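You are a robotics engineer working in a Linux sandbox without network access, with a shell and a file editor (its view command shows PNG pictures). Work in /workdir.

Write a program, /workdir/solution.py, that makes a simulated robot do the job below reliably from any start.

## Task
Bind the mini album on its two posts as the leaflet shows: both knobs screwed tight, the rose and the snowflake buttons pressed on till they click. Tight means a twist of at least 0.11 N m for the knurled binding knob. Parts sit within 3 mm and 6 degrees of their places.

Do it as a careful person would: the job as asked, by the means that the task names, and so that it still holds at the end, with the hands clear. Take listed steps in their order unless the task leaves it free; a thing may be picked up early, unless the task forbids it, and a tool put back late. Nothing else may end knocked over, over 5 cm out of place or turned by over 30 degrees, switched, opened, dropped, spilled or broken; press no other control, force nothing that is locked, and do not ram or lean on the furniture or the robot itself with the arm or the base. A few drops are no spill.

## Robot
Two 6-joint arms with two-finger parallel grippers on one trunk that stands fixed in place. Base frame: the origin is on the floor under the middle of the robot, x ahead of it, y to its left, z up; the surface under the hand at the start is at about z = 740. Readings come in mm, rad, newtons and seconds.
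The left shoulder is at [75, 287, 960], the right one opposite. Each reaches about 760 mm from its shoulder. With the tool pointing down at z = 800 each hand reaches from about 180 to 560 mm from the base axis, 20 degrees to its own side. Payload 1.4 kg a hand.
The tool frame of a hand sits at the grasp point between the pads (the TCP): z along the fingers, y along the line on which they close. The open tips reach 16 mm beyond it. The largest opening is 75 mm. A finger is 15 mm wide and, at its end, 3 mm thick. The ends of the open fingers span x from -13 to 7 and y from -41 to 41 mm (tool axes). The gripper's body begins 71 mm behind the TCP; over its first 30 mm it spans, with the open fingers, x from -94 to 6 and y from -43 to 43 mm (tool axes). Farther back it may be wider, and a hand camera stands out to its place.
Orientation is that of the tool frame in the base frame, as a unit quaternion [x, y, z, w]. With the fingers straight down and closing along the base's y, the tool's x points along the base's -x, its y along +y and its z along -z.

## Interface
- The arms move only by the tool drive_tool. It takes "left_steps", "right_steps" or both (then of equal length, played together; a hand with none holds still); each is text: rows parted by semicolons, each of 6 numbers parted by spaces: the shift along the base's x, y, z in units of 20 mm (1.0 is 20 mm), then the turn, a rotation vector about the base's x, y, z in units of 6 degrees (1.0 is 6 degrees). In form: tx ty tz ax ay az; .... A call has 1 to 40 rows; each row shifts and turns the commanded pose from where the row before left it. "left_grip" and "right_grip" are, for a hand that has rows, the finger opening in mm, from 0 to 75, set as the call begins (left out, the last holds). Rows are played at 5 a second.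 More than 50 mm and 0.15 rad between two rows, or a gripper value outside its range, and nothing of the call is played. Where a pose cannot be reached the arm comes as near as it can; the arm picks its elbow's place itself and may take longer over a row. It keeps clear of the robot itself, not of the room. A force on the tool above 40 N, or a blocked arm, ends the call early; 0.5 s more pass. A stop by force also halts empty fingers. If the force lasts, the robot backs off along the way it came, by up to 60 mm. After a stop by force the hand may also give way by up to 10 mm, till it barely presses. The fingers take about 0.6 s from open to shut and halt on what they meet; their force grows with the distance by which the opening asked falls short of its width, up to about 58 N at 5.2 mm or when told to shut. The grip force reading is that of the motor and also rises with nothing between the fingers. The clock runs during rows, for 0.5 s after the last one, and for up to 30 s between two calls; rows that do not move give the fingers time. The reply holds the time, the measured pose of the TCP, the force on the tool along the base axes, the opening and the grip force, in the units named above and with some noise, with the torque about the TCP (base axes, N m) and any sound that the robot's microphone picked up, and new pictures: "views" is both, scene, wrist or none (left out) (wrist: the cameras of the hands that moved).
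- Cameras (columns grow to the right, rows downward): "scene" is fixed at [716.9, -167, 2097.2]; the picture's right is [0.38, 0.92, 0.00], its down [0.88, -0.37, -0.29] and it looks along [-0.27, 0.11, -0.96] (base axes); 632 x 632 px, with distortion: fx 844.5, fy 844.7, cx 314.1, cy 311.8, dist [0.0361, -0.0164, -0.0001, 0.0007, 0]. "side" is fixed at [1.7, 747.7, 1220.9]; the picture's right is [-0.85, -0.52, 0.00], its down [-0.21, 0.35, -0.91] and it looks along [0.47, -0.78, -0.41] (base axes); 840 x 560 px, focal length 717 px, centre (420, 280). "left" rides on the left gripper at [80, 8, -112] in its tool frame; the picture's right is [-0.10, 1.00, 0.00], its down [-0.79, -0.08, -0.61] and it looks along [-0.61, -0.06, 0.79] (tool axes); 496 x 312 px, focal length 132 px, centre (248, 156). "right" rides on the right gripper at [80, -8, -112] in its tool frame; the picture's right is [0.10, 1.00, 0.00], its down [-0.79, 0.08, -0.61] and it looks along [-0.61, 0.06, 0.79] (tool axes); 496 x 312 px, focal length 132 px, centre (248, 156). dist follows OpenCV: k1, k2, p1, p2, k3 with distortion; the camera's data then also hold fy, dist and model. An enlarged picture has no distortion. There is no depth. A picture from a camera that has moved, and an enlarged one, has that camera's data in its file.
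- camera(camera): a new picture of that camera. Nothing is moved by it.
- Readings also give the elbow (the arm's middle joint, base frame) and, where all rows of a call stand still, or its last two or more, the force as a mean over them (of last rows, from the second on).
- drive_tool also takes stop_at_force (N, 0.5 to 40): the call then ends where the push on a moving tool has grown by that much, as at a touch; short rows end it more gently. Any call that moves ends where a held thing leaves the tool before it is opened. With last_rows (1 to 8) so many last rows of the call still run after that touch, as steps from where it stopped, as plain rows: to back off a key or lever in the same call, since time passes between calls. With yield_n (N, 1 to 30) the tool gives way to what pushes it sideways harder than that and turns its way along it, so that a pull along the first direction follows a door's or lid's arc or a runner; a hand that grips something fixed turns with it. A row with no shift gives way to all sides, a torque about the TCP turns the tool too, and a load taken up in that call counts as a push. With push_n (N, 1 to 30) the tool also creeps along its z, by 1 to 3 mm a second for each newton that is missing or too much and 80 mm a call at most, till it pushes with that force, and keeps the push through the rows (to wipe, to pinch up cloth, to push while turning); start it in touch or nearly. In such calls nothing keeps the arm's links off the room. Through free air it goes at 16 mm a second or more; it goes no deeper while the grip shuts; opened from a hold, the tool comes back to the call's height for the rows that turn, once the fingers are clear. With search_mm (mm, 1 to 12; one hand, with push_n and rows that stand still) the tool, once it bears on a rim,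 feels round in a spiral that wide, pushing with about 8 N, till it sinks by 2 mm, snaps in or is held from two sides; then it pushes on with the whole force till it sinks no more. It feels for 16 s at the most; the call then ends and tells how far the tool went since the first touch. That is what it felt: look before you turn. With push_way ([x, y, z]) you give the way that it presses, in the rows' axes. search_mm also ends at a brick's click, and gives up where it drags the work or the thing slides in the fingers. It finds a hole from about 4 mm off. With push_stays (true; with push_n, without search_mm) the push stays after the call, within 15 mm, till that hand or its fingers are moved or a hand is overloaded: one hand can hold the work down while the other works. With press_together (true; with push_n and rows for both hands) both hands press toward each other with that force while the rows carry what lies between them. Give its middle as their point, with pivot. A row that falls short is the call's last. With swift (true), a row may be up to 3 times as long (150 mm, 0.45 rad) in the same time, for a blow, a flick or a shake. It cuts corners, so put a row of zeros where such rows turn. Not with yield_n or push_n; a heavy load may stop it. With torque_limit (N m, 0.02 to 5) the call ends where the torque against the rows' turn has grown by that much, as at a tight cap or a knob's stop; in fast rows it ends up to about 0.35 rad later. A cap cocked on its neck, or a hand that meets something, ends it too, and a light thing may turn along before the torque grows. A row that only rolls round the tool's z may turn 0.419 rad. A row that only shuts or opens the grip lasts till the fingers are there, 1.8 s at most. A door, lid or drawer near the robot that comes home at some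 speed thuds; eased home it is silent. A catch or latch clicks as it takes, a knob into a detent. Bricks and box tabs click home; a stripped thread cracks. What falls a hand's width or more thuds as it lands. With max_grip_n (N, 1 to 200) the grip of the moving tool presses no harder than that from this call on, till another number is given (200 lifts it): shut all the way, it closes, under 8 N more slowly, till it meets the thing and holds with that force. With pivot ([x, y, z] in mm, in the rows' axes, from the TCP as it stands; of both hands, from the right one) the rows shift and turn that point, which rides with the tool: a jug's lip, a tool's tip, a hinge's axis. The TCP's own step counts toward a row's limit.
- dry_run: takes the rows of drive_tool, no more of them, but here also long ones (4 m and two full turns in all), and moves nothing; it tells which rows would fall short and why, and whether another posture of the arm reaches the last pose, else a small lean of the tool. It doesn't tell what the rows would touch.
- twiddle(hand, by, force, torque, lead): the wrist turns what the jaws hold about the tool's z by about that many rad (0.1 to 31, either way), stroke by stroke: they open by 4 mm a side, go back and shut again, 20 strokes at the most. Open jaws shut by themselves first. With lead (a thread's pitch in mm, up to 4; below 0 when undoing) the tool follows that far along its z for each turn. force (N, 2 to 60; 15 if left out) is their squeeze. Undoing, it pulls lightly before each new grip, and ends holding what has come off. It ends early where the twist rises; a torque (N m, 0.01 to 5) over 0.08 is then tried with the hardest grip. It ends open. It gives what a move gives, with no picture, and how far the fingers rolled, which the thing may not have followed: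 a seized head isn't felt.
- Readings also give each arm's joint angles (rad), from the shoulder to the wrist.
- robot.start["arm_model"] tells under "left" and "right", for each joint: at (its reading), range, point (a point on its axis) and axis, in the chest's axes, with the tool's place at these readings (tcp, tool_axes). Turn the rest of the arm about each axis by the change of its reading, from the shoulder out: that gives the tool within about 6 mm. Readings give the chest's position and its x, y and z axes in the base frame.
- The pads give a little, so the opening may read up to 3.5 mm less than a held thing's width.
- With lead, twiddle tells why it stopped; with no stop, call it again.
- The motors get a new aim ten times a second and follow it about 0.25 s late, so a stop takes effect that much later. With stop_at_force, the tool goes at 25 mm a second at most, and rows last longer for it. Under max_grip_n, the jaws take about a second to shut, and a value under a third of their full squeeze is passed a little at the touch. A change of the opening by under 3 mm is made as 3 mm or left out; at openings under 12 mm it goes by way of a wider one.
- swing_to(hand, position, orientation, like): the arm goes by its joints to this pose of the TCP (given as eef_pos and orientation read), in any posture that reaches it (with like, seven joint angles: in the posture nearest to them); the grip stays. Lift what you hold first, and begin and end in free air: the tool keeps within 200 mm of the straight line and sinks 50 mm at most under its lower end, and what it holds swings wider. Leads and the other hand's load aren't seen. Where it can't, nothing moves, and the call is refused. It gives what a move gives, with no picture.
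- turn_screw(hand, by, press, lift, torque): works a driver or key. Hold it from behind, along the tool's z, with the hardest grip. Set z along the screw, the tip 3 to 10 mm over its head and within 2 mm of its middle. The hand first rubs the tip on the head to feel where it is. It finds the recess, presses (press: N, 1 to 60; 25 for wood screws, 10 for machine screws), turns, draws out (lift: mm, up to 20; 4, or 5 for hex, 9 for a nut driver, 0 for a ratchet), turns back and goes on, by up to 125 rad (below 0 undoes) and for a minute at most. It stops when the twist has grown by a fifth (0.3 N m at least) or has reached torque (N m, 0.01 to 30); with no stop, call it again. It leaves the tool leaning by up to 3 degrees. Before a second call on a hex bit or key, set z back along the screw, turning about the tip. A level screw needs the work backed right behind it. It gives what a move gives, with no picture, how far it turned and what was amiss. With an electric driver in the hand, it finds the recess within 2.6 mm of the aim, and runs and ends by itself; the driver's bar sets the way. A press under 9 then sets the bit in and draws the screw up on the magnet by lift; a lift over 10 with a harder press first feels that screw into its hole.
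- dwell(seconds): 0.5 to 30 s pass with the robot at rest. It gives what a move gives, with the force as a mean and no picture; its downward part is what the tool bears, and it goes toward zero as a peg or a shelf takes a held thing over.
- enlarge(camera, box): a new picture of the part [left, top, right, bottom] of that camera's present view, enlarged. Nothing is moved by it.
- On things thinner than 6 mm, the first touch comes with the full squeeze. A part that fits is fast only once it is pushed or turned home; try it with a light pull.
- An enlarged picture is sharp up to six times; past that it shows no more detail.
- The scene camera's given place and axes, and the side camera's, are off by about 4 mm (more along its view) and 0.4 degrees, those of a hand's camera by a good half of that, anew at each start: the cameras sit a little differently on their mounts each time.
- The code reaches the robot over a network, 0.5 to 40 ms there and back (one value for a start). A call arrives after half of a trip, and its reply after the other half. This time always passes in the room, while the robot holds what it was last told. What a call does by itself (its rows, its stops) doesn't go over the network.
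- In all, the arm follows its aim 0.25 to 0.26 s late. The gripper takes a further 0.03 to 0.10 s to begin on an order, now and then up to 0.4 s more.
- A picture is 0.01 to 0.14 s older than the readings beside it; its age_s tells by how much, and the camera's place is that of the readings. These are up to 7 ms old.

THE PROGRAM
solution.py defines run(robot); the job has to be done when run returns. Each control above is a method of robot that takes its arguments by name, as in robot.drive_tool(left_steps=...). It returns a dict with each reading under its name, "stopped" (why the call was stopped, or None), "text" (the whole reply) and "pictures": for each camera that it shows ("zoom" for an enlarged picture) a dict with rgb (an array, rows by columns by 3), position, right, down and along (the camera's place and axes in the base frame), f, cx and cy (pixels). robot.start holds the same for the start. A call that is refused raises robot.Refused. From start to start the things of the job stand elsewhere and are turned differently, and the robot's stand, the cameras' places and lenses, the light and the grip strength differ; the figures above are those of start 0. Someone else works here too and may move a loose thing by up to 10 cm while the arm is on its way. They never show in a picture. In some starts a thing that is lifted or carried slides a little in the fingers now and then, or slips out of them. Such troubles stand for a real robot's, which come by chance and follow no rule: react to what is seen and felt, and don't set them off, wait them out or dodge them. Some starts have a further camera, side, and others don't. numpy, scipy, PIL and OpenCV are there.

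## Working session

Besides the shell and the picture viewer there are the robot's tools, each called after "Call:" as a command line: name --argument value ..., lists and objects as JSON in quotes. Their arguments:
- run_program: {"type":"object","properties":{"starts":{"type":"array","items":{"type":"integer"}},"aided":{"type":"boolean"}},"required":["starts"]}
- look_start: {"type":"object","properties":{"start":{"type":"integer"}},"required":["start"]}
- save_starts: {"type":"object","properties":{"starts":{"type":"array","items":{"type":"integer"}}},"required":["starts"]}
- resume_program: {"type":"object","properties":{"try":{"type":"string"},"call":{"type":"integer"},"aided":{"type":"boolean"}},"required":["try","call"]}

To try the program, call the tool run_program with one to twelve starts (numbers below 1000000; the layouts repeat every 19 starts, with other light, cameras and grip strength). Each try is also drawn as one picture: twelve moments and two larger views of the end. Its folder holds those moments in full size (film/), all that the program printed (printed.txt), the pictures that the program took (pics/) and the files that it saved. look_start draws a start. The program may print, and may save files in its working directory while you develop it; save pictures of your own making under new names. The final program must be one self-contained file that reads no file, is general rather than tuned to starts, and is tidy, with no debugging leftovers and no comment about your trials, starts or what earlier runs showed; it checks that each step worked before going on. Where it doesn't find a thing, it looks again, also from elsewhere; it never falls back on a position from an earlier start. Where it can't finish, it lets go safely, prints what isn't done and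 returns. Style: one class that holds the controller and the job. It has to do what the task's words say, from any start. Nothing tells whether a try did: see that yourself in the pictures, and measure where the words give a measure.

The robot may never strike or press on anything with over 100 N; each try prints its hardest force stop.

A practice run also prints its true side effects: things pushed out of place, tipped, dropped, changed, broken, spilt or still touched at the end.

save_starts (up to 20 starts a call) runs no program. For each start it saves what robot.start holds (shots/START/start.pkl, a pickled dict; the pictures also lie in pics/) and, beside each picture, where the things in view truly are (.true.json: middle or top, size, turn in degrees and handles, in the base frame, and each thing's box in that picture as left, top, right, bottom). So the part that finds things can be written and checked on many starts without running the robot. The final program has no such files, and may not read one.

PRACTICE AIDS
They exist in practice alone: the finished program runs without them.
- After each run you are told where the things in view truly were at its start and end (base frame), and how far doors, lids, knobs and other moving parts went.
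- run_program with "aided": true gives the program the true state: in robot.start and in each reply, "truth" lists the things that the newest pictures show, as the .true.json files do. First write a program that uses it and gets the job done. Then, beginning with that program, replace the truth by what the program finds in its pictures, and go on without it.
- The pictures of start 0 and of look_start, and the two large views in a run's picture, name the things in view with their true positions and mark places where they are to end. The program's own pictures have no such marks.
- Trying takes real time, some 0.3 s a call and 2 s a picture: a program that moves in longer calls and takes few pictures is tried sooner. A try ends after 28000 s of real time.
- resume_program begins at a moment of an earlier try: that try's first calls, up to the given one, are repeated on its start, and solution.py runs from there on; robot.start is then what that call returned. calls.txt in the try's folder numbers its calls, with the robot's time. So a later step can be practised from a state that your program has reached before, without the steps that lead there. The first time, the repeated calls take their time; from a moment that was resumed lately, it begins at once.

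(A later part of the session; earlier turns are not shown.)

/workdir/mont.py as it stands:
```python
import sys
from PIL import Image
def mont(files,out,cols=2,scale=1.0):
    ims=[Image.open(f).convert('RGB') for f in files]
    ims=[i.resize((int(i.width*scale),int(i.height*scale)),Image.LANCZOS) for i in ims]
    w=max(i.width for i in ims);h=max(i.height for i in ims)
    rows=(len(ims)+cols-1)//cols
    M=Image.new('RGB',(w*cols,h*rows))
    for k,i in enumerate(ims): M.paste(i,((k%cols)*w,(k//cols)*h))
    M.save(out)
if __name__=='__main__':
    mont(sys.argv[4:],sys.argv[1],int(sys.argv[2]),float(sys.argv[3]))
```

```bash
cd /workdir; for s in 41 44; do echo "######## $s"; awk '/===== knob/{n++} n==2' runs/028_start$s/log.txt | grep -v "aim miss" | cut -c1-130 | head -42; done; echo "####### 46"; awk '/===== knob/{n++} n==1' runs/028_start46/log.txt | grep -v "aim miss" | cut -c1-230 | head -34;  echo "####### 55"; awk '/===== knob/{n++} n==1' runs/028_start55/log.txt | grep -v "aim miss" | cut -c1-130 | head -12; tail -12 runs/028_start55/log.txt | cut -c1-200
```

```text
######## 41
===== knob t=872 wall=1481 cpu=99 calls=455 16:23
   plan leans=[20.  0.] cost=0.0 relay=0
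[90] knob right 1.00 22 [-2.87 -0.81  0.81 -0.   -0.   -0.  ]
[91] knob right 0.92 15 [-0.04 -0.03  1.38 -0.   -0.   -0.  ]
   touch miss=[ 1.32  0.06 -0.11 -0.13 -0.33 -0.08]
[92] knob right 0.44 8 [ 0.8   0.16  0.01 -0.   -0.   -0.  ]
[93] knob right 0.53 8 [ 0.75  0.1   0.01 -0.   -0.   -0.  ]
   plan leans=[20.  0.] cost=0.0 relay=0
[94] knob right 1.00 24 [ 0.06 -0.05  0.64 -0.   -0.    0.  ]
[95] knob right 0.81 16 [ 0.04  0.34  1.08  0.   -0.    0.  ]
   touch miss=[ 0.23 -0.35 -0.05  0.02 -0.34  0.  ]
[96] knob right 0.48 9 [ 0.42 -0.11  0.01 -0.   -0.   -0.  ]
[97] knob right 0.53 10 [ 0.23 -0.82  0.03 -0.    0.   -0.  ]
   plan leans=[20.  0.] cost=0.0 relay=0
[98] knob right 1.00 23 [-0.36 -0.49  0.59 -0.   -0.    0.  ]
[99] knob right 0.99 18 [-0.23 -0.19  1.45 -0.   -0.    0.  ]
   touch miss=[-0.59 -0.46 -0.3  -0.09  0.11 -0.08]
[100] knob right 0.59 9 [1.09 0.16 0.02 0.   0.   0.  ]
[101] knob right 0.55 9 [ 1.1   0.16  0.02  0.   -0.    0.  ]
   plan leans=[20.  0.] cost=0.0 relay=0
[102] knob right 1.00 24 [ 0.42  0.74  0.49 -0.   -0.    0.  ]
[103] knob right 1.00 19 [-0.31  0.11  1.55 -0.   -0.    0.  ]
   touch miss=[-0.12 -0.28 -0.3  -0.09 -0.04  0.03]
[104] knob right 0.51 8 [ 1.13  0.21  0.01  0.   -0.   -0.  ]
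[105] knob right 0.53 9 [ 1.1   0.16  0.02  0.    0.   -0.  ]
   plan leans=[20.  0.] cost=0.0 relay=0
[106] knob right 1.00 22 [ 0.36 -0.43  0.62  0.   -0.    0.  ]
[107] knob right 0.97 15 [-0.4  -0.03  1.36 -0.   -0.   -0.  ]
   touch miss=[ 0.43 -0.05 -0.48 -0.29 -0.08 -0.12]
[108] knob right 0.53 10 [ 1.2   0.19  0.03 -0.    0.   -0.  ]
[109] knob right 0.53 10 [ 1.28  0.18  0.03 -0.    0.   -0.  ]
   plan leans=[20.  0.] cost=0.0 relay=0
[110] knob right 1.00 24 [ 0.32  0.05  0.55 -0.   -0.    0.  ]
[111] knob right 0.95 15 [-0.37 -0.09  1.28  0.   -0.   -0.  ]
   touch miss=[ 1.29  0.14 -0.07 -0.17 -0.2   0.08]
[112] knob right 0.43 8 [ 1.37  0.2   0.01  0.   -0.    0.  ]
[113] knob right 0.43 9 [ 1.38  0.21  0.01  0.   -0.    0.  ]
   plan leans=[20.  0.] cost=0.0 relay=0
[114] knob right 1.00 22 [ 0.52 -0.1   0.67 -0.   -0.    0.  ]
[115] knob right 0.99 19 [-0.67  0.08  1.35 -0.   -0.    0.  ]
   touch miss=[ 1.49 -0.03 -0.31  0.01  0.18 -0.07]
[116] knob right 0.57 10 [1.14 0.17 0.03 0.   0.   0.  ]
######## 44
===== knob t=937 wall=1516 cpu=102 calls=483 16:24
   plan leans=[ 20. -15.] cost=0.07 relay=0
[93] knob right 0.97 20 [-0.47  3.27  0.82  0.   -0.    0.  ]
[94] knob right 0.44 11 [ 1.34 -2.46  0.45  0.   -0.   -0.  ]
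[95] knob right 0.56 11 [ 1.07 -2.6   0.58 -0.    0.   -0.  ]
   lost t=948.0
SURVEY jig [ 437.85 -108.49  752.      0.      0.      0.  ] button[ 245 -223    0  740] button[ 513 -381    0  740] rose[ 267 -30
   plan leans=[ 20. -15.] cost=0.07 relay=0
[97] knob right 0.92 18 [ 0.47  0.41  0.54  0.   -0.    0.  ]
[98] knob right 0.47 11 [ 0.4  -0.31  0.43  0.   -0.   -0.  ]
[99] knob right 0.45 10 [ 0.55 -0.26  0.36  0.   -0.   -0.  ]
   lost t=977.8
SURVEY jig [ 437.85 -108.49  752.      0.      0.      0.  ] button[ 245 -223    0  740] button[ 513 -381    0  740] rose[ 267 -30
   plan leans=[ 20. -15.] cost=0.07 relay=0
[101] knob right 0.88 17 [ 0.72  0.6   0.51  0.   -0.   -0.  ]
[102] knob right 0.45 11 [ 0.1  -0.18  0.33  0.   -0.   -0.  ]
[103] knob right 0.53 11 [-0.17  0.04  0.63  0.    0.    0.  ]
   lost t=1008.0
SURVEY jig [ 437.85 -108.49  752.      0.      0.      0.  ] button[ 245 -223    0  740] button[ 513 -381    0  740] rose[ 267 -30
   plan leans=[ 20. -15.] cost=0.07 relay=0
[105] knob right 0.89 17 [ 0.74  0.45  0.57  0.   -0.    0.  ]
[106] knob right 0.56 11 [-0.2   0.25  0.73 -0.   -0.    0.  ]
[107] knob right 0.47 10 [0.08 0.09 0.45 0.   0.   0.  ]
   lost t=1037.8
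SURVEY jig [ 437.85 -108.49  752.      0.      0.      0.  ] button[ 245 -223    0  740] button[ 513 -381    0  740] rose[ 267 -30
   plan leans=[ 20. -15.] cost=0.07 relay=0
[109] knob right 0.96 19 [ 0.34  0.34  0.6   0.   -0.    0.  ]
[110] knob right 0.53 10 [0.46 0.38 0.66 0.   0.   0.  ]
[111] knob right 0.44 11 [ 0.95  0.12  0.34  0.   -0.   -0.  ]
   lost t=1067.5
SURVEY jig [ 437.85 -108.49  752.      0.      0.      0.  ] button[ 245 -223    0  740] button[ 513 -381    0  740] rose[ 267 -30
   plan leans=[ 20. -15.] cost=0.07 relay=0
[113] knob right 0.91 16 [ 0.47  0.4   0.52  0.   -0.   -0.  ]
[114] knob right 0.44 11 [ 0.49  0.1   0.34 -0.   -0.   -0.  ]
[115] knob right 0.41 11 [ 0.58  0.12  0.3   0.   -0.   -0.  ]
   lost t=1097.8
SURVEY jig [ 437.85 -108.49  752.      0.      0.      0.  ] button[ 245 -223    0  740] button[ 513 -381    0  740] rose[ 267 -30
   plan leans=[ 20. -15.] cost=0.07 relay=0
[117] knob right 0.97 18 [ 0.6   0.4   0.51  0.   -0.    0.  ]
[118] knob right 0.45 11 [ 0.17  0.31  0.42  0.    0.   -0.  ]
[119] knob right 0.52 11 [-0.06  0.57  0.7  -0.   -0.    0.  ]
   lost t=1127.7
####### 46
===== knob t=616 wall=923 cpu=87 calls=358 16:14
   plan leans=[30.  0.] cost=1.16 relay=0
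[73] knob right 0.88 18 [ 4.47 -5.37  0.86 -0.   -0.    0.  ]
[74] knob right 0.56 14 [ 0.92  2.9   0.83 -0.   -0.    0.  ]
[75] knob right 0.57 14 [ 0.86  2.86  0.77 -0.   -0.    0.  ]
   lost t=646.7
SURVEY jig [429.51  48.78 752.     0.     0.     0.  ] button[ 318 -228    0  740] button[ 233 -219    0  740] rose[319   8   0 740] knob[ 666 -168    0  740] knob[ 557 -225    0  740]
   plan leans=[30.  0.] cost=1.16 relay=0
[77] knob right 0.84 17 [ 4.64 -6.12  0.87 -0.   -0.    0.  ]
[78] knob right 0.56 13 [ 0.64  3.47  0.67 -0.   -0.    0.  ]
[79] knob right 0.56 14 [ 0.56  3.49  0.77 -0.   -0.    0.  ]
   lost t=694.4
SURVEY jig [429.51  48.78 752.     0.     0.     0.  ] button[ 318 -228    0  740] button[ 233 -219    0  740] rose[319   8   0 740] knob[ 666 -168    0  740] knob[ 557 -225    0  740]
   plan leans=[30.  0.] cost=1.16 relay=0
[81] knob right 0.85 17 [ 4.85 -5.78  0.96  0.   -0.    0.  ]
[82] knob right 0.56 13 [ 0.19  3.16  0.61 -0.   -0.    0.  ]
[83] knob right 0.56 12 [ 0.21  3.18  0.75 -0.   -0.    0.  ]
   lost t=739.6
SURVEY jig [429.51  48.78 752.     0.     0.     0.  ] button[ 318 -228    0  740] button[ 233 -219    0  740] rose[319   8   0 740] knob[ 666 -168    0  740] knob[ 557 -225    0  740]
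   plan leans=[30.  0.] cost=1.16 relay=0
[85] knob right 0.77 16 [ 4.89 -5.68  0.89 -0.   -0.    0.  ]
[86] knob right 0.56 14 [ 0.5   2.95  0.76 -0.   -0.    0.  ]
[87] knob right 0.56 14 [ 0.76  3.03  0.67 -0.   -0.    0.  ]
   lost t=788.0
SURVEY jig [429.51  48.78 752.     0.     0.     0.  ] button[ 318 -228    0  740] button[ 233 -219    0  740] rose[319   8   0 740] knob[ 666 -168    0  740] knob[ 557 -225    0  740]
   plan leans=[30.  0.] cost=1.16 relay=0
[89] knob right 0.83 19 [ 4.56 -6.56  1.01  0.   -0.    0.  ]
[90] knob right 0.56 13 [ 0.78  4.06  0.65 -0.   -0.    0.  ]
[91] knob right 0.56 14 [ 0.83  4.13  0.57 -0.   -0.    0.  ]
   lost t=836.3
SURVEY jig [429.51  48.78 752.     0.     0.     0.  ] button[ 318 -228    0  740] button[ 233 -219    0  740] rose[319   8   0 740] knob[ 666 -168    0  740] knob[ 557 -225    0  740]
   plan leans=[30.  0.] cost=1.16 relay=0
[93] knob right 0.80 19 [ 4.65 -5.67  0.98  0.   -0.    0.  ]
[94] knob right 0.57 13 [ 0.39  2.9   0.68 -0.   -0.    0.  ]
####### 55
===== knob t=982 wall=1308 cpu=120 calls=584 16:20
   plan leans=[20.  0.] cost=0.0 relay=0
[125] knob left 0.99 21 [ 0.33  2.99  0.5  -0.   -0.   -0.  ]
[126] knob left 0.99 17 [-0.39 -0.83  0.48  0.   -0.    0.  ]
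   touch miss=[  9.97  66.67 275.09   1.62  -1.48  -6.81]
   plan leans=[20.  0.] cost=0.0 relay=0
[127] knob left 1.00 20 [ 0.84  0.79  0.5   0.   -0.   -0.  ]
[128] knob left 0.93 19 [-0.34 -3.06  0.54  0.   -0.   -0.  ]
   touch miss=[ -7.46  54.16 268.38   1.67  -0.41  -2.72]
   plan leans=[20.  0.] cost=0.0 relay=0
[129] knob left 1.00 22 [ 0.32  3.33  0.26  0.   -0.   -0.  ]
[130] knob left 1.00 20 [-0.53 -2.35  0.42  0.   -0.   -0.  ]
           ~~~~~~~~~~^^^^^^^^^^^^^^^^^^^^^^^^^^^^^^^^^^^^^^^^
  File "/workdir/album.py", line 776, in twice
    if look(*what):
       ~~~~^^^^^^^
  File "/workdir/album.py", line 1211, in look_at_round
    score = sample(patchiness(sign * warmth(pic['rgb']), radius * pic['f'] / T[2, 3]) * (hidden == 0), uv)
                   ~~~~~~~~~~^^^^^^^^^^^^^^^^^^^^^^^^^^^^^^^^^^^^^^^^^^^^^^^^^^^^^^^^
  File "/workdir/album.py", line 141, in patchiness
    inner = cv2.GaussianBlur(image, (0, 0), radius / 2.5)
cv2.error: OpenCV(4.12.0) /io/opencv/modules/imgproc/src/smooth.dispatch.cpp:293: error: (-215:Assertion failed) ksize.width > 0 && ksize.width % 2 == 1 && ksize.height > 0 && ksize.height % 2 == 1 in
```

```bash
cd /workdir; awk '/===== knob/{n++} n==1' runs/028_start45/log.txt | grep -E "plan|dip|shut|stroke|lost|SURVEY|EVENT|touch|at miss" | cut -c1-130 | head -90
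```

```text
   plan leans=[30.  0.] cost=1.21 relay=0
   touch miss=[-0.45  0.55  0.2  -0.05 -0.02  0.04]
   at miss=[ 0.88 -0.67 -0.01  0.    0.    0.  ]
   shut w=16.6
   dip miss=[-0.19  0.37 -0.    0.65 -0.29  0.27] at=[ 0.55 -0.87] z=0.18
   dip miss=[-0.15  0.31 -0.    0.27 -0.21  0.08] at=[ 0.45 -0.67] z=-0.67
   dip miss=[-0.49  0.6  -0.    0.4  -0.21  0.23] at=[ 0.71 -0.95] z=-0.1
   dip miss=[-0.18 -0.01 -0.    0.26 -0.47  0.25] at=[ 0.13 -0.58] z=0.0
   dip miss=[-0.51  0.25 -0.    0.76 -0.22  0.33] at=[ 0.99 -0.29] z=-0.19
   dip miss=[-0.1   0.08 -0.    0.63 -0.82  0.18] at=[0.66 0.32] z=-0.8
   dip miss=[-0.73  0.19 -0.    0.85 -0.23  0.48] at=[1.72 0.08] z=0.07
   dip miss=[-0.34 -0.33 -0.    0.45 -0.57  0.15] at=[0.63 0.26] z=-0.11
   dip miss=[-0.14  0.13 -0.    0.94 -0.67  0.56] at=[ 1.77 -0.84] z=0.21
   dip miss=[ 0.19 -0.47 -0.    0.7  -0.49  0.54] at=[1.25 0.76] z=0.07
   dip miss=[ 0.59  0.11 -0.    1.01 -0.85  0.83] at=[ 0.49 -0.35] z=-0.34
   dip miss=[-1.    0.66 -0.    1.32 -0.48  0.78] at=[ 2.22 -1.62] z=0.09
   dip miss=[-0.24  0.15 -0.    0.72 -0.96  0.63] at=[ 2.38 -0.28] z=-0.17
   dip miss=[-0.29  0.65 -0.    0.96 -0.65  0.87] at=[ 1.58 -0.78] z=-0.08
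   dip miss=[-0.59  0.23 -0.    0.91 -0.46  0.55] at=[2.19 0.13] z=-0.33
   dip miss=[ 0.34  0.29 -0.    0.77 -1.28  0.64] at=[ 3.09 -0.48] z=-0.29
   plan leans=[30.  0.] cost=1.2 relay=0
   touch miss=[-1.16  0.8   0.44  0.04 -0.05 -0.24]
   at miss=[1.9  0.75 0.   0.   0.   0.  ]
   shut w=16.6
   dip miss=[ 0.62 -0.07 -0.    0.39 -1.06  0.25] at=[-1.17  0.24] z=-2.74
   stroke turns=0.11 angle=-79.84 w=16.6 stop=0 at=[ 1.55 -1.59  0.47]
   stroke turns=0.33 angle=-79.82 w=17.0 stop=0 at=[ 1.57 -1.49  0.23]
   stroke turns=0.55 angle=-79.96 w=17.0 stop=0 at=[ 1.32 -1.3  -1.08]
   stroke turns=0.77 angle=-80.17 w=17.0 stop=0 at=[ 1.44 -1.11 -0.82]
   stroke turns=1.0 angle=-80.01 w=16.6 stop=0 at=[ 1.24 -0.31 -1.  ]
   stroke turns=1.22 angle=-80.15 w=17.0 stop=0 at=[ 1.62 -0.91 -0.76]
   stroke turns=1.44 angle=-79.8 w=17.3 stop=0 at=[ 0.71 -0.44 -1.91]
   stroke turns=1.66 angle=-79.47 w=17.0 stop=0 at=[ 0.96 -0.42 -1.14]
   stroke turns=1.88 angle=-79.88 w=16.6 stop=0 at=[ 0.16 -0.42 -2.36]
   stroke turns=2.11 angle=-79.91 w=17.0 stop=0 at=[ 1.17 -0.65 -1.24]
   stroke turns=2.33 angle=-79.89 w=17.3 stop=0 at=[ 1.36 -0.93 -1.62]
   stroke turns=2.55 angle=-80.04 w=17.0 stop=0 at=[ 1.13 -0.97 -2.61]
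   stroke turns=2.77 angle=-80.08 w=17.0 stop=0 at=[ 0.86 -0.5  -2.07]
   stroke turns=2.99 angle=-79.82 w=16.6 stop=0 at=[ 0.64 -0.44 -2.6 ]
   stroke turns=3.22 angle=-79.79 w=17.0 stop=0 at=[ 0.65  0.1  -2.7 ]
   stroke turns=3.44 angle=-79.61 w=17.3 stop=0 at=[ 1.09 -0.67 -1.92]
   stroke turns=3.66 angle=-79.83 w=17.0 stop=0 at=[ 0.59  0.42 -2.21]
   stroke turns=3.88 angle=-80.19 w=16.6 stop=0 at=[ 1.   -0.77 -1.02]
   stroke turns=4.1 angle=-79.38 w=17.0 stop=0 at=[ 0.9  -0.18 -1.73]
   stroke turns=4.32 angle=-79.7 w=17.0 stop=0 at=[ 1.21 -0.28 -1.16]
   stroke turns=4.55 angle=-79.82 w=17.0 stop=0 at=[ 0.6  -0.25 -0.81]
   stroke turns=4.77 angle=-79.75 w=16.6 stop=0 at=[ 0.77 -0.7  -0.88]
   stroke turns=4.99 angle=-79.89 w=16.6 stop=0 at=[ 1.07 -0.89  0.6 ]
   stroke turns=5.21 angle=-79.92 w=17.0 stop=0 at=[ 1.49 -0.72  0.58]
   stroke turns=5.43 angle=-79.43 w=16.6 stop=0 at=[ 1.19 -1.07  1.14]
   stroke turns=5.65 angle=-80.06 w=16.3 stop=0 at=[ 1.18 -0.54  0.2 ]
   stroke turns=5.88 angle=-79.15 w=16.6 stop=0 at=[ 1.36 -1.13  0.98]
   stroke turns=6.1 angle=-9.08 w=16.6 stop=1 at=[0.98 0.03 0.52]
   stroke turns=6.12 angle=-80.51 w=0.0 stop=0 at=[-6.53 -8.05  6.44]
   stroke turns=6.12 angle=-80.28 w=0.0 stop=0 at=[-8.13 -6.85  3.54]
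   lost t=1306.2
SURVEY jig [525.41  -8.49 752.     0.     0.     0.  ] button[391  48   0 740] button[ 382 -241    0  740] rose[339  12   0 740] k
   plan leans=[30.  0.] cost=1.2 relay=0
   touch miss=[-0.52 -0.32  0.44 -0.07  0.05  0.11]
   at miss=[ 0.26 -1.33 -0.    0.    0.    0.  ]
   shut w=17.0
   dip miss=[-0.4  -0.48 -0.   -0.37 -0.19 -0.61] at=[ 1.32 -0.05] z=4.92
   dip miss=[-0.07 -0.07 -0.   -0.59 -0.44 -0.7 ] at=[ 0.18 -0.09] z=1.12
   dip miss=[ 0.52 -0.34 -0.   -0.9  -0.27 -0.68] at=[-0.7   0.47] z=0.32
   dip miss=[ 0.03 -0.09 -0.   -0.29 -0.21 -0.13] at=[-1.56  0.17] z=0.37
   dip miss=[ 0.53 -0.07 -0.   -0.28 -0.69 -0.33] at=[-1.81  0.63] z=-0.1
   dip miss=[ 1.89 -0.74 -0.   -0.56 -1.06 -0.65] at=[-2.69  0.72] z=-0.13
   dip miss=[-0.05 -0.09 -0.    0.08 -0.68 -0.02] at=[-0.66  0.18] z=0.21
   dip miss=[ 1.79  0.16 -0.   -0.88 -0.76 -0.55] at=[-2.66  0.89] z=0.15
   dip miss=[ 0.71  0.05 -0.    0.04 -0.79 -0.05] at=[-1.32  0.52] z=-0.06
   dip miss=[-0.36 -0.36 -0.   -0.49 -0.31 -0.23] at=[-0.85  1.3 ] z=-0.47
   dip miss=[ 0.01 -0.27 -0.   -0.01 -0.59  0.01] at=[-0.82  0.63] z=-0.31
   dip miss=[-0.87 -0.19 -0.    0.16 -0.67 -0.19] at=[0.43 0.55] z=-0.37
   dip miss=[-0.14  0.42 -0.    0.18 -0.75 -0.04] at=[-0.72  0.22] z=0.46
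   dip miss=[ 1.07 -1.03 -0.    0.07 -1.12 -0.25] at=[-2.68  2.05] z=-0.23
   dip miss=[ 0.45 -0.72 -0.    0.11 -1.05  0.14] at=[-0.84  0.99] z=-0.34
   dip miss=[ 0.12  0.3  -0.    0.45 -0.95  0.08] at=[-0.9   0.37] z=0.04
   plan leans=[30.  0.] cost=1.2 relay=0
   touch miss=[ 0.29  1.26  0.69 -0.18 -0.06  0.19]
   at miss=[ 0.56 -0.08 -0.02  0.    0.    0.  ]
   shut w=17.0
   dip miss=[-0.11 -0.66 -0.    0.13 -0.84  0.23] at=[ 1.46 -0.02] z=5.68
   dip miss=[-0.19  0.51 -0.    0.25 -0.87  0.43] at=[ 1.45 -1.55] z=2.33
   dip miss=[-0.6  -0.18 -0.    0.29 -0.75  0.36] at=[0.66 0.42] z=-0.18
   dip miss=[ 0.34  0.14 -0.    0.37 -1.04  0.63] at=[-0.18 -0.18] z=0.04
   dip miss=[-0.12  0.62 -0.    0.37 -0.72  0.57] at=[ 0.76 -1.12] z=0.17
   dip miss=[-0.21 -0.19 -0.    0.14 -0.07  0.55] at=[0.93 0.01] z=-0.52
   dip miss=[-0.37  0.38 -0.    0.43 -0.73  0.86] at=[ 0.29 -0.41] z=-0.14
   dip miss=[-0.38  0.39 -0.    0.53 -0.62  0.8 ] at=[ 0.87 -0.66] z=-0.43
   dip miss=[-0.14 -0.35 -0.    0.56 -0.49  0.83] at=[0.21 0.62] z=0.04
```

```bash
cd /workdir; python mont.py tmp/m.png 4 0.62 runs/028_start41/d09[0-3]_knob.jpg runs/028_start44/d09[3-4]_knob.jpg runs/028_start46/d07[3-4]_knob.jpg $(ls runs/028_start45/*_carried.jpg | sed -n '1p;2p;10p;19p') $(ls runs/028_start45/*_cover.jpg | sed -n '3p;12p;19p;20p')
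```

```text
(no output)
```

View /workdir/tmp/m.png

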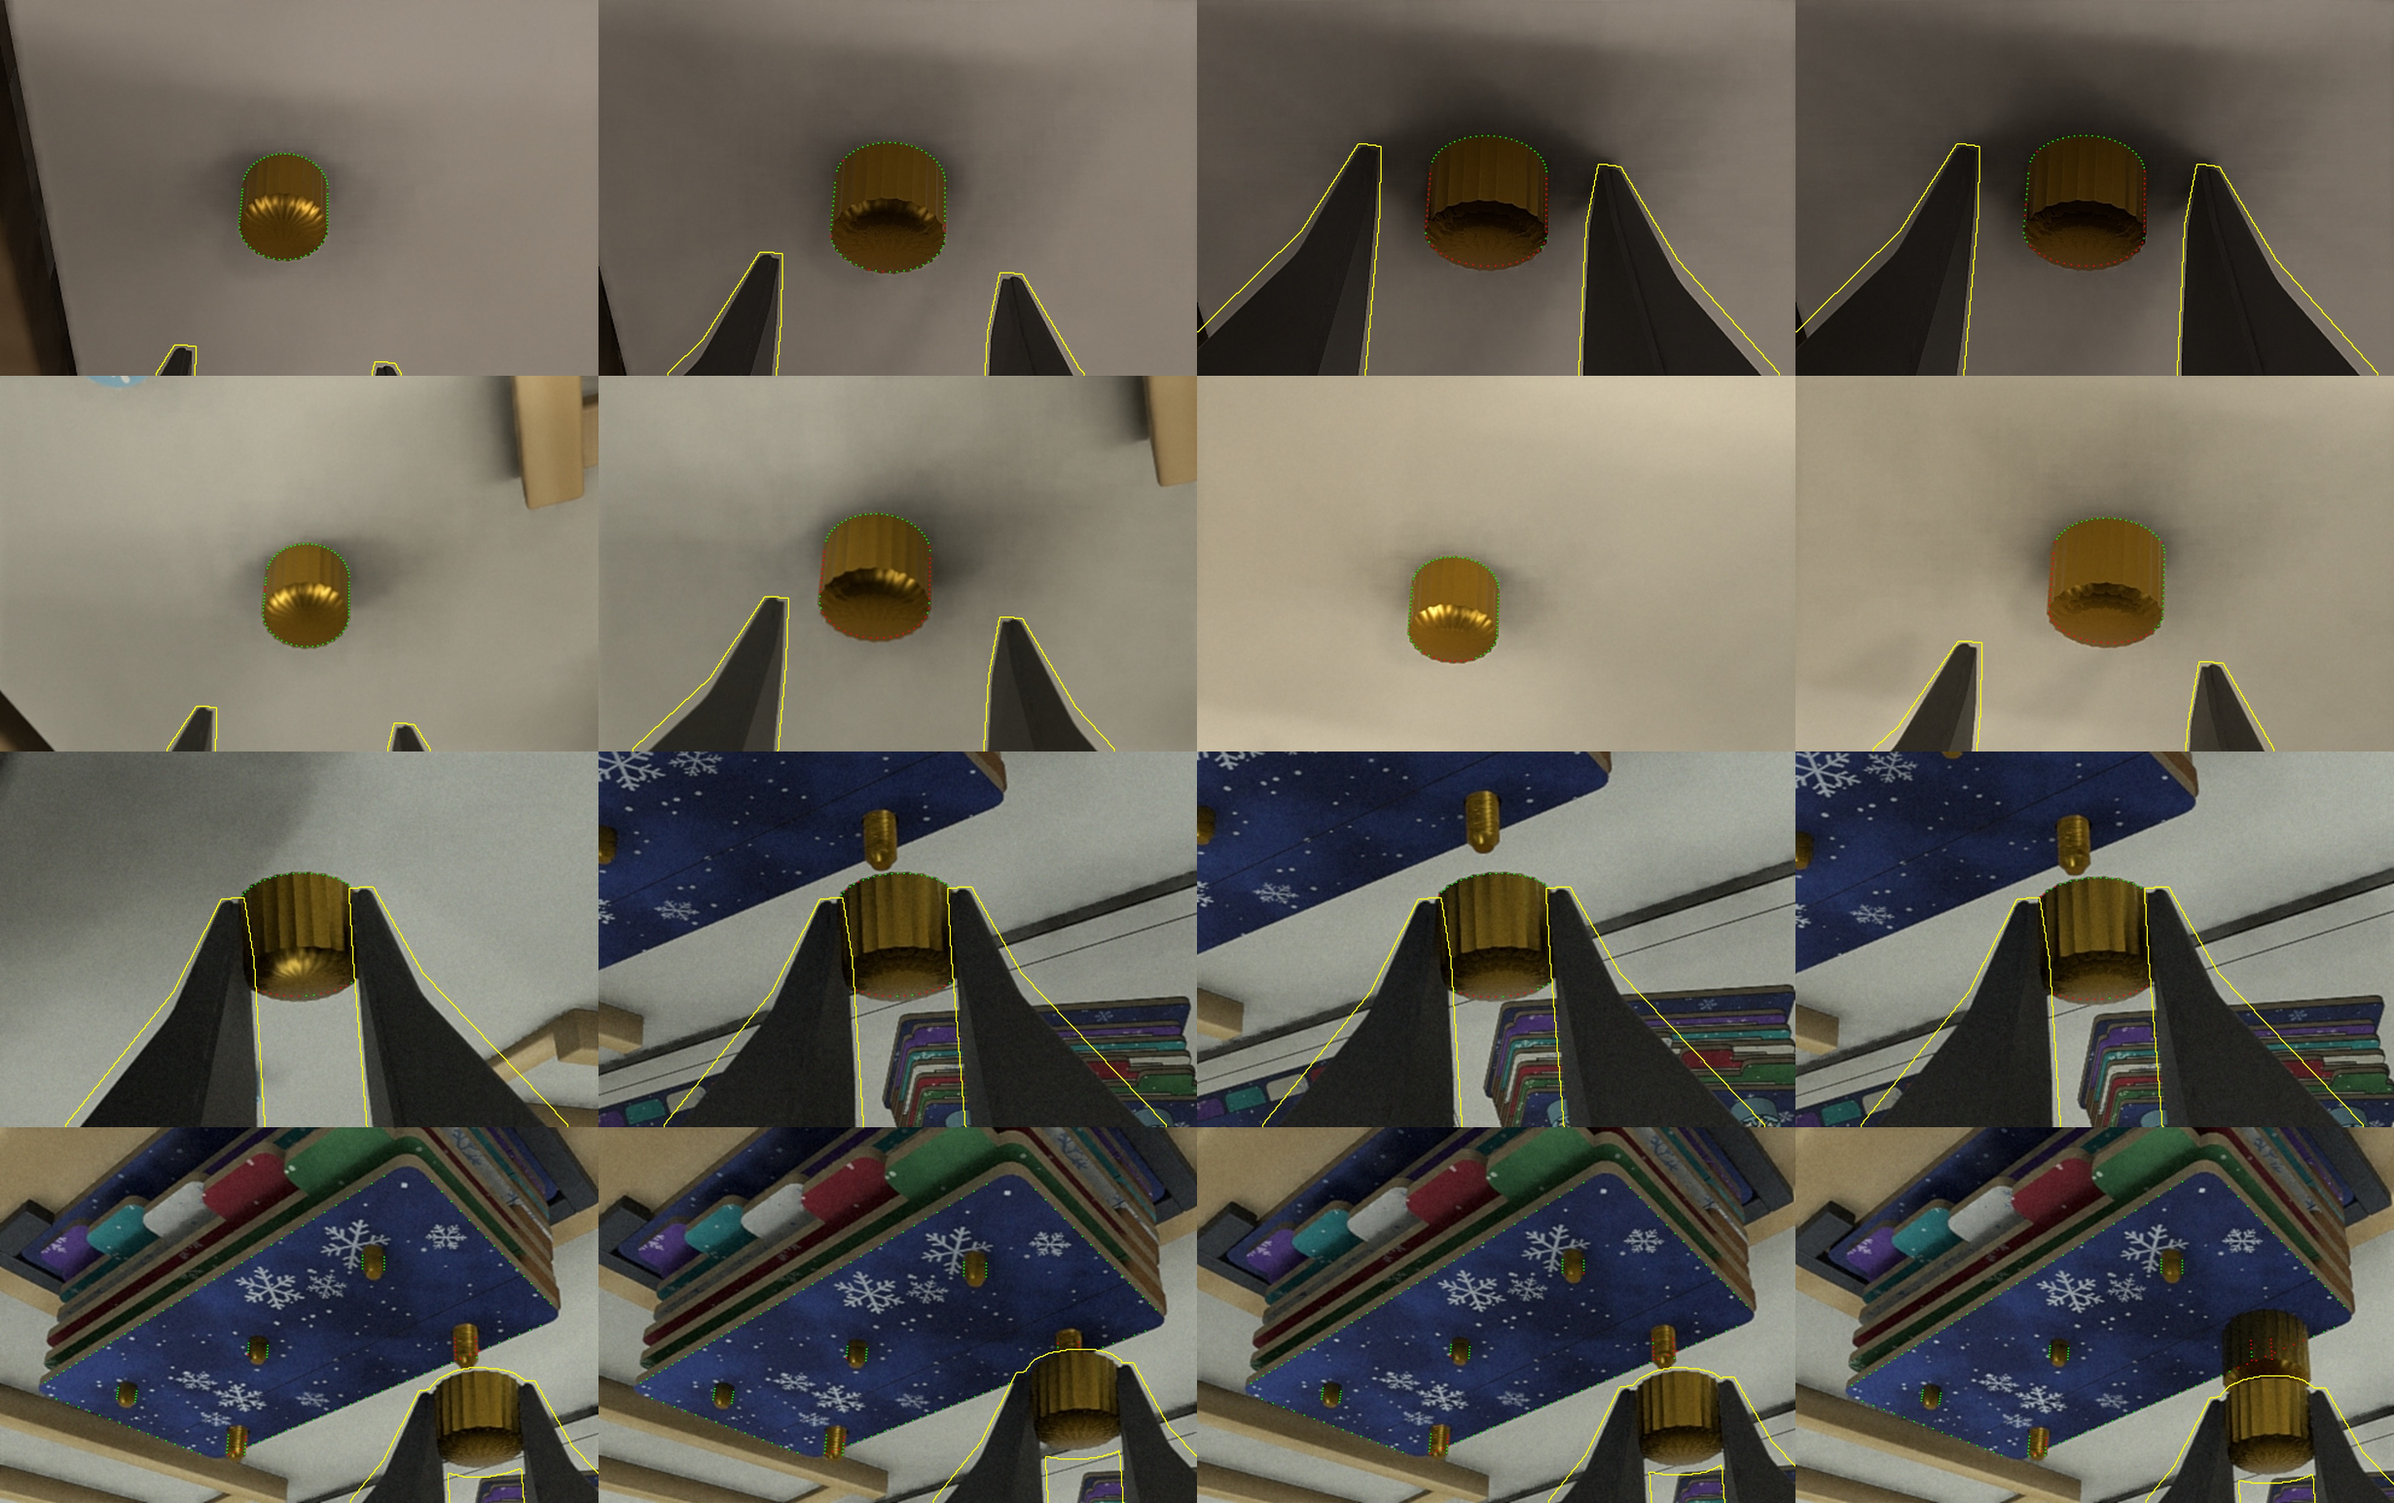

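```bash
cd /workdir; sed -n 50,222p src/b_pic.py
```

```text
    beyond = np.maximum(box.min(0) - local, local - box.max(0))
    return np.linalg.norm(np.maximum(beyond, 0), axis=1) + np.minimum(beyond.max(1), 0)


def warmth(rgb):
    """High for gold, low for blue, whatever the brightness."""
    return np.log((rgb[..., 0] + np.float32(12)) / (rgb[..., 2] + np.float32(12)))


def patchiness(image, radius):
    """By how much a disc of this radius stands out from most of the ring around it."""
    inner = cv2.GaussianBlur(image, (0, 0), radius / 2.5)
    soft = cv2.GaussianBlur(image, (0, 0), radius / 5)
    around = [cv2.warpAffine(soft, np.array([[1, 0, x], [0, 1, y]]), image.shape[::-1], borderMode=cv2.BORDER_REPLICATE)
              for x, y in ring(0, 0, 0, 1.7 * radius, 12)[:, :2]]
    return inner - np.sort(around, axis=0)[9]


# ---------------------------------------------------------------- edge models
# A model has one row for each point on an edge: its place (3), its tangent (3; the outside is to the right),
# how far the outline drops where the side faces the camera, a signed radius for the flank of an upright
# rod, the change of colour outwards (3; zeros stand for any change) and a weight.

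ANY, LIGHTER, DARKER = (0, 0, 0), (.33, .33, .33), (-.33, -.33, -.33)
BLUER, YELLOWER = (-.7, 0, .7), (.7, 0, -.7)


def edge(a, b, drop=0, change=ANY, weight=1, step=2.5):
    a, b = np.array(a, float), np.array(b, float)
    count = max(2, int(size(b - a) / step))
    places = a + np.outer((np.arange(count) + .5) / count, b - a)
    return np.array([[*p, *(b - a) / size(b - a), drop, 0, *change, weight] for p in places])


def chain(corners, z, cut=1, **how):
    """Edges along a counter-clockwise line of corners, leaving out `cut` at each corner."""
    corners = np.array([(x, y, z) for x, y in corners], float)
    cuts = [cut * (b - a) / size(b - a) for a, b in zip(corners, corners[1:])]
    return np.vstack([edge(a + c, b - c, **how) for a, b, c in zip(corners, corners[1:], cuts)])


def rectangle(x0, x1, y0, y1, z, **how):
    return chain([(x0, y0), (x1, y0), (x1, y1), (x0, y1), (x0, y0)], z, **how)


def ring(x, y, z, radius, count=16, drop=0, change=ANY, weight=1):
    angles = np.arange(count) * 2 * np.pi / count
    return np.array([[x + radius * c, y + radius * s, z, -s, c, 0, drop, 0, *change, weight]
                     for c, s in zip(np.cos(angles), np.sin(angles))])


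def rod(x, y, z0, z1, radius, change=ANY, weight=1, step=2):
    return np.array([[x, y, z, 0, 0, 1, 0, side * radius, *change, weight]
                     for z in np.arange(z0, z1, step) for side in (1, -1)]).reshape(-1, 12)


def contour(model, eye):
    """Places, outward normals and tangents of a model's edges as seen from `eye`."""
    places, tangents, flank = model[:, :3].copy(), model[:, 3:6], model[:, 7] != 0
    sight = eye - places
    normals = np.where(flank[:, None], np.cross(tangents, sight) * model[:, 7:8], np.cross(tangents, (0, 0, 1)))
    normals /= np.linalg.norm(normals, axis=1)[:, None]
    places[:, 2] -= model[:, 6] * ((sight * normals).sum(1) > 0)
    return places + normals * np.abs(model[:, 7:8]), normals, tangents


def outline(pic, model, T):
    places, normals, tangents = contour(model, inv(T)[:3, 3])
    uv = pixels(pic, put(T, places))
    t = pixels(pic, put(T, places + .1 * tangents)) - uv
    t /= np.linalg.norm(t, axis=1)[:, None] + 1e-12
    n = np.c_[t[:, 1], -t[:, 0]]
    n *= np.sign(((pixels(pic, put(T, places + .1 * normals)) - uv) * n).sum(1))[:, None]
    return places, uv, n, t


def edges_near(image, model, uv, n, t, reach):
    """Offsets and strengths of the picture's edges along each model point's normal."""
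    s = np.arange(-reach - 2, reach + 2.01, .5)
    line = uv[:, None] + s[None, :, None] * n[:, None]
    profile = sum(sample(image, line + k * t[:, None]) for k in (-1, 0, 1)) / 3
    slope = (profile[:, 4:] - profile[:, :-4]) / 2
    change = model[:, 8:11]
    m = np.where(change.any(1)[:, None], np.einsum('nsc,nc->ns', slope, change), np.linalg.norm(slope, axis=2) / 1.7)
    before, here, after = m[:, :-2], m[:, 1:-1], m[:, 2:]
    peak = (here >= before) & (here > after) & (here > 2)
    offsets = s[3:-3] + .25 * (before - after) / np.minimum(before - 2 * here + after, -1e-6)
    return offsets, np.where(peak, here, 0)


def fit_edges(pic, model, T, prior=None, reaches=(8, 5, 3, 2, 2), hidden=None, mean=None):
    """Refines the pose T (in the camera's frame) of an edge model; `prior` is the information on `mean`."""
    image = cv2.GaussianBlur(pic['rgb'].astype(np.float32), (0, 0), .6)
    prior = np.diag([1e-3] * 3 + [10] * 3) if prior is None else prior
    mean, each = T if mean is None else mean, np.arange(len(model))
    for reach in reaches:
        places, uv, n, t = outline(pic, model, T)
        offsets, strength = edges_near(image, model, uv, n, t, reach)
        visible = in_picture(pic, uv, 3)
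        if hidden is not None:
            visible &= sample(hidden, uv[:, None])[:, 0] == 0
        J = np.stack([((pixels(pic, put(T @ twist(e * h), places)) - uv) * n).sum(1) / h
                      for e, h in zip(np.eye(6), [.01] * 3 + [1e-4] * 3)], 1)
        scale, x, x0 = max(.45, reach / 4), np.zeros(6), untwist(inv(T) @ mean)
        for _ in range(6):
            d = offsets - (J @ x)[:, None]
            best = np.argmax(np.sqrt(strength) / (1 + (d / (2 * scale)) ** 2), 1)
            r, m = d[each, best], strength[each, best]
            w = visible * model[:, 11] * m / (m + 6) / (1 + (r / scale) ** 2) ** 2 / (2 * scale) ** 2
            info = (J.T * w) @ J
            x = x + np.linalg.solve(info + prior, (J.T * w) @ r + prior @ (x0 - x))
        T = T @ twist(x)
    good = visible & (m > 0) & (np.abs(r) < 1)
    return SimpleNamespace(T=T, info=info, share=good.sum() / max(visible.sum(), 1), score=float(w.sum()),
                           uv=uv, n=n, r=r, J=J, visible=visible, good=good)


def best_fit(pic, model, T, shifts, **how):
    """The best of several fits that start from T shifted in its own axes."""
    return max((fit_edges(pic, model, T @ frame(shift), **how) for shift in shifts), key=lambda fit: fit.score)


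def rectify(pic, T, half, step):
    """Picture places of a square grid in the plane z = 0 of T (in the camera's frame)."""
    x, y = np.meshgrid(*[np.arange(-half, half + 1e-6, step)] * 2, indexing='ij')
    return pixels(pic, put(T, np.stack([x, y, 0 * x], -1)))


def edge_field(image, visible=1):
    """The direction of a picture's edges, as vectors at twice their angle that are about one long on a clear edge."""
    image = cv2.GaussianBlur(image, (0, 0), .8)
    gx, gy = cv2.Sobel(image, -1, 0, 1) / 8, cv2.Sobel(image, -1, 1, 0) / 8
    field = np.dstack([(gx * gx - gy * gy).sum(2), 2 * (gx * gy).sum(2)])
    field *= (visible / ((gx * gx + gy * gy).sum(2) + 60))[..., None]
    return cv2.GaussianBlur(field, (0, 0), .8)


def edge_template(places, normals, weights, yaw, radius):
    """What edge_field shows of a turned model, given in cells."""
    cells = np.rint((places @ rot([0, 0, yaw]).T)[:, :2] + radius).astype(int)
    angle = 2 * (np.arctan2(normals[:, 1], normals[:, 0]) + yaw)
    template = np.zeros((2 * radius + 1,) * 2 + (2,), np.float32)
    np.add.at(template, tuple(cells.T), np.c_[np.cos(angle), np.sin(angle)] * weights[:, None] / weights.sum())
    return template


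def search_edges(pic, model, T, z, span, yaws, step=1.0, hidden=None):
    """Best match of a model shifted by up to `span` and turned by `yaws` in its own level plane."""
    model, eye = model[model[:, 7] == 0], inv(T)[:3, 3]
    places, normals, _ = contour(model, eye)
    places = (eye + (places - eye) * ((z - eye[2]) / (places[:, 2] - eye[2]))[:, None]) / step
    radius, span = int(np.linalg.norm(places[:, :2], axis=1).max()) + 3, int(np.ceil(span / step))
    uv = rectify(pic, T @ frame((0, 0, z)), (radius + span) * step, step)
    visible = in_picture(pic, uv)
    if hidden is not None:
        visible &= sample(hidden, uv) == 0
    field, best = edge_field(sample(pic['rgb'].astype(np.float32), uv), visible), (-9, T)
    for yaw in yaws:
        score = cv2.matchTemplate(field, edge_template(places, normals, model[:, 11], yaw, radius), cv2.TM_CCORR)
        i, j = np.unravel_index(score.argmax(), score.shape)
        if score[i, j] > best[0]:
            best = (score[i, j], T @ lying((i - span) * step, (j - span) * step, 0, yaw))
    return best


def peaks(score, apart, count):
    """The cells of the highest scores that lie at least so far apart."""
    score, cells = score.astype(np.float32), []
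    for _ in range(count):
        cells.append(np.unravel_index(score.argmax(), score.shape))
        cv2.circle(score, tuple(map(int, cells[-1][::-1])), apart, -9, -1)
    return cells
```

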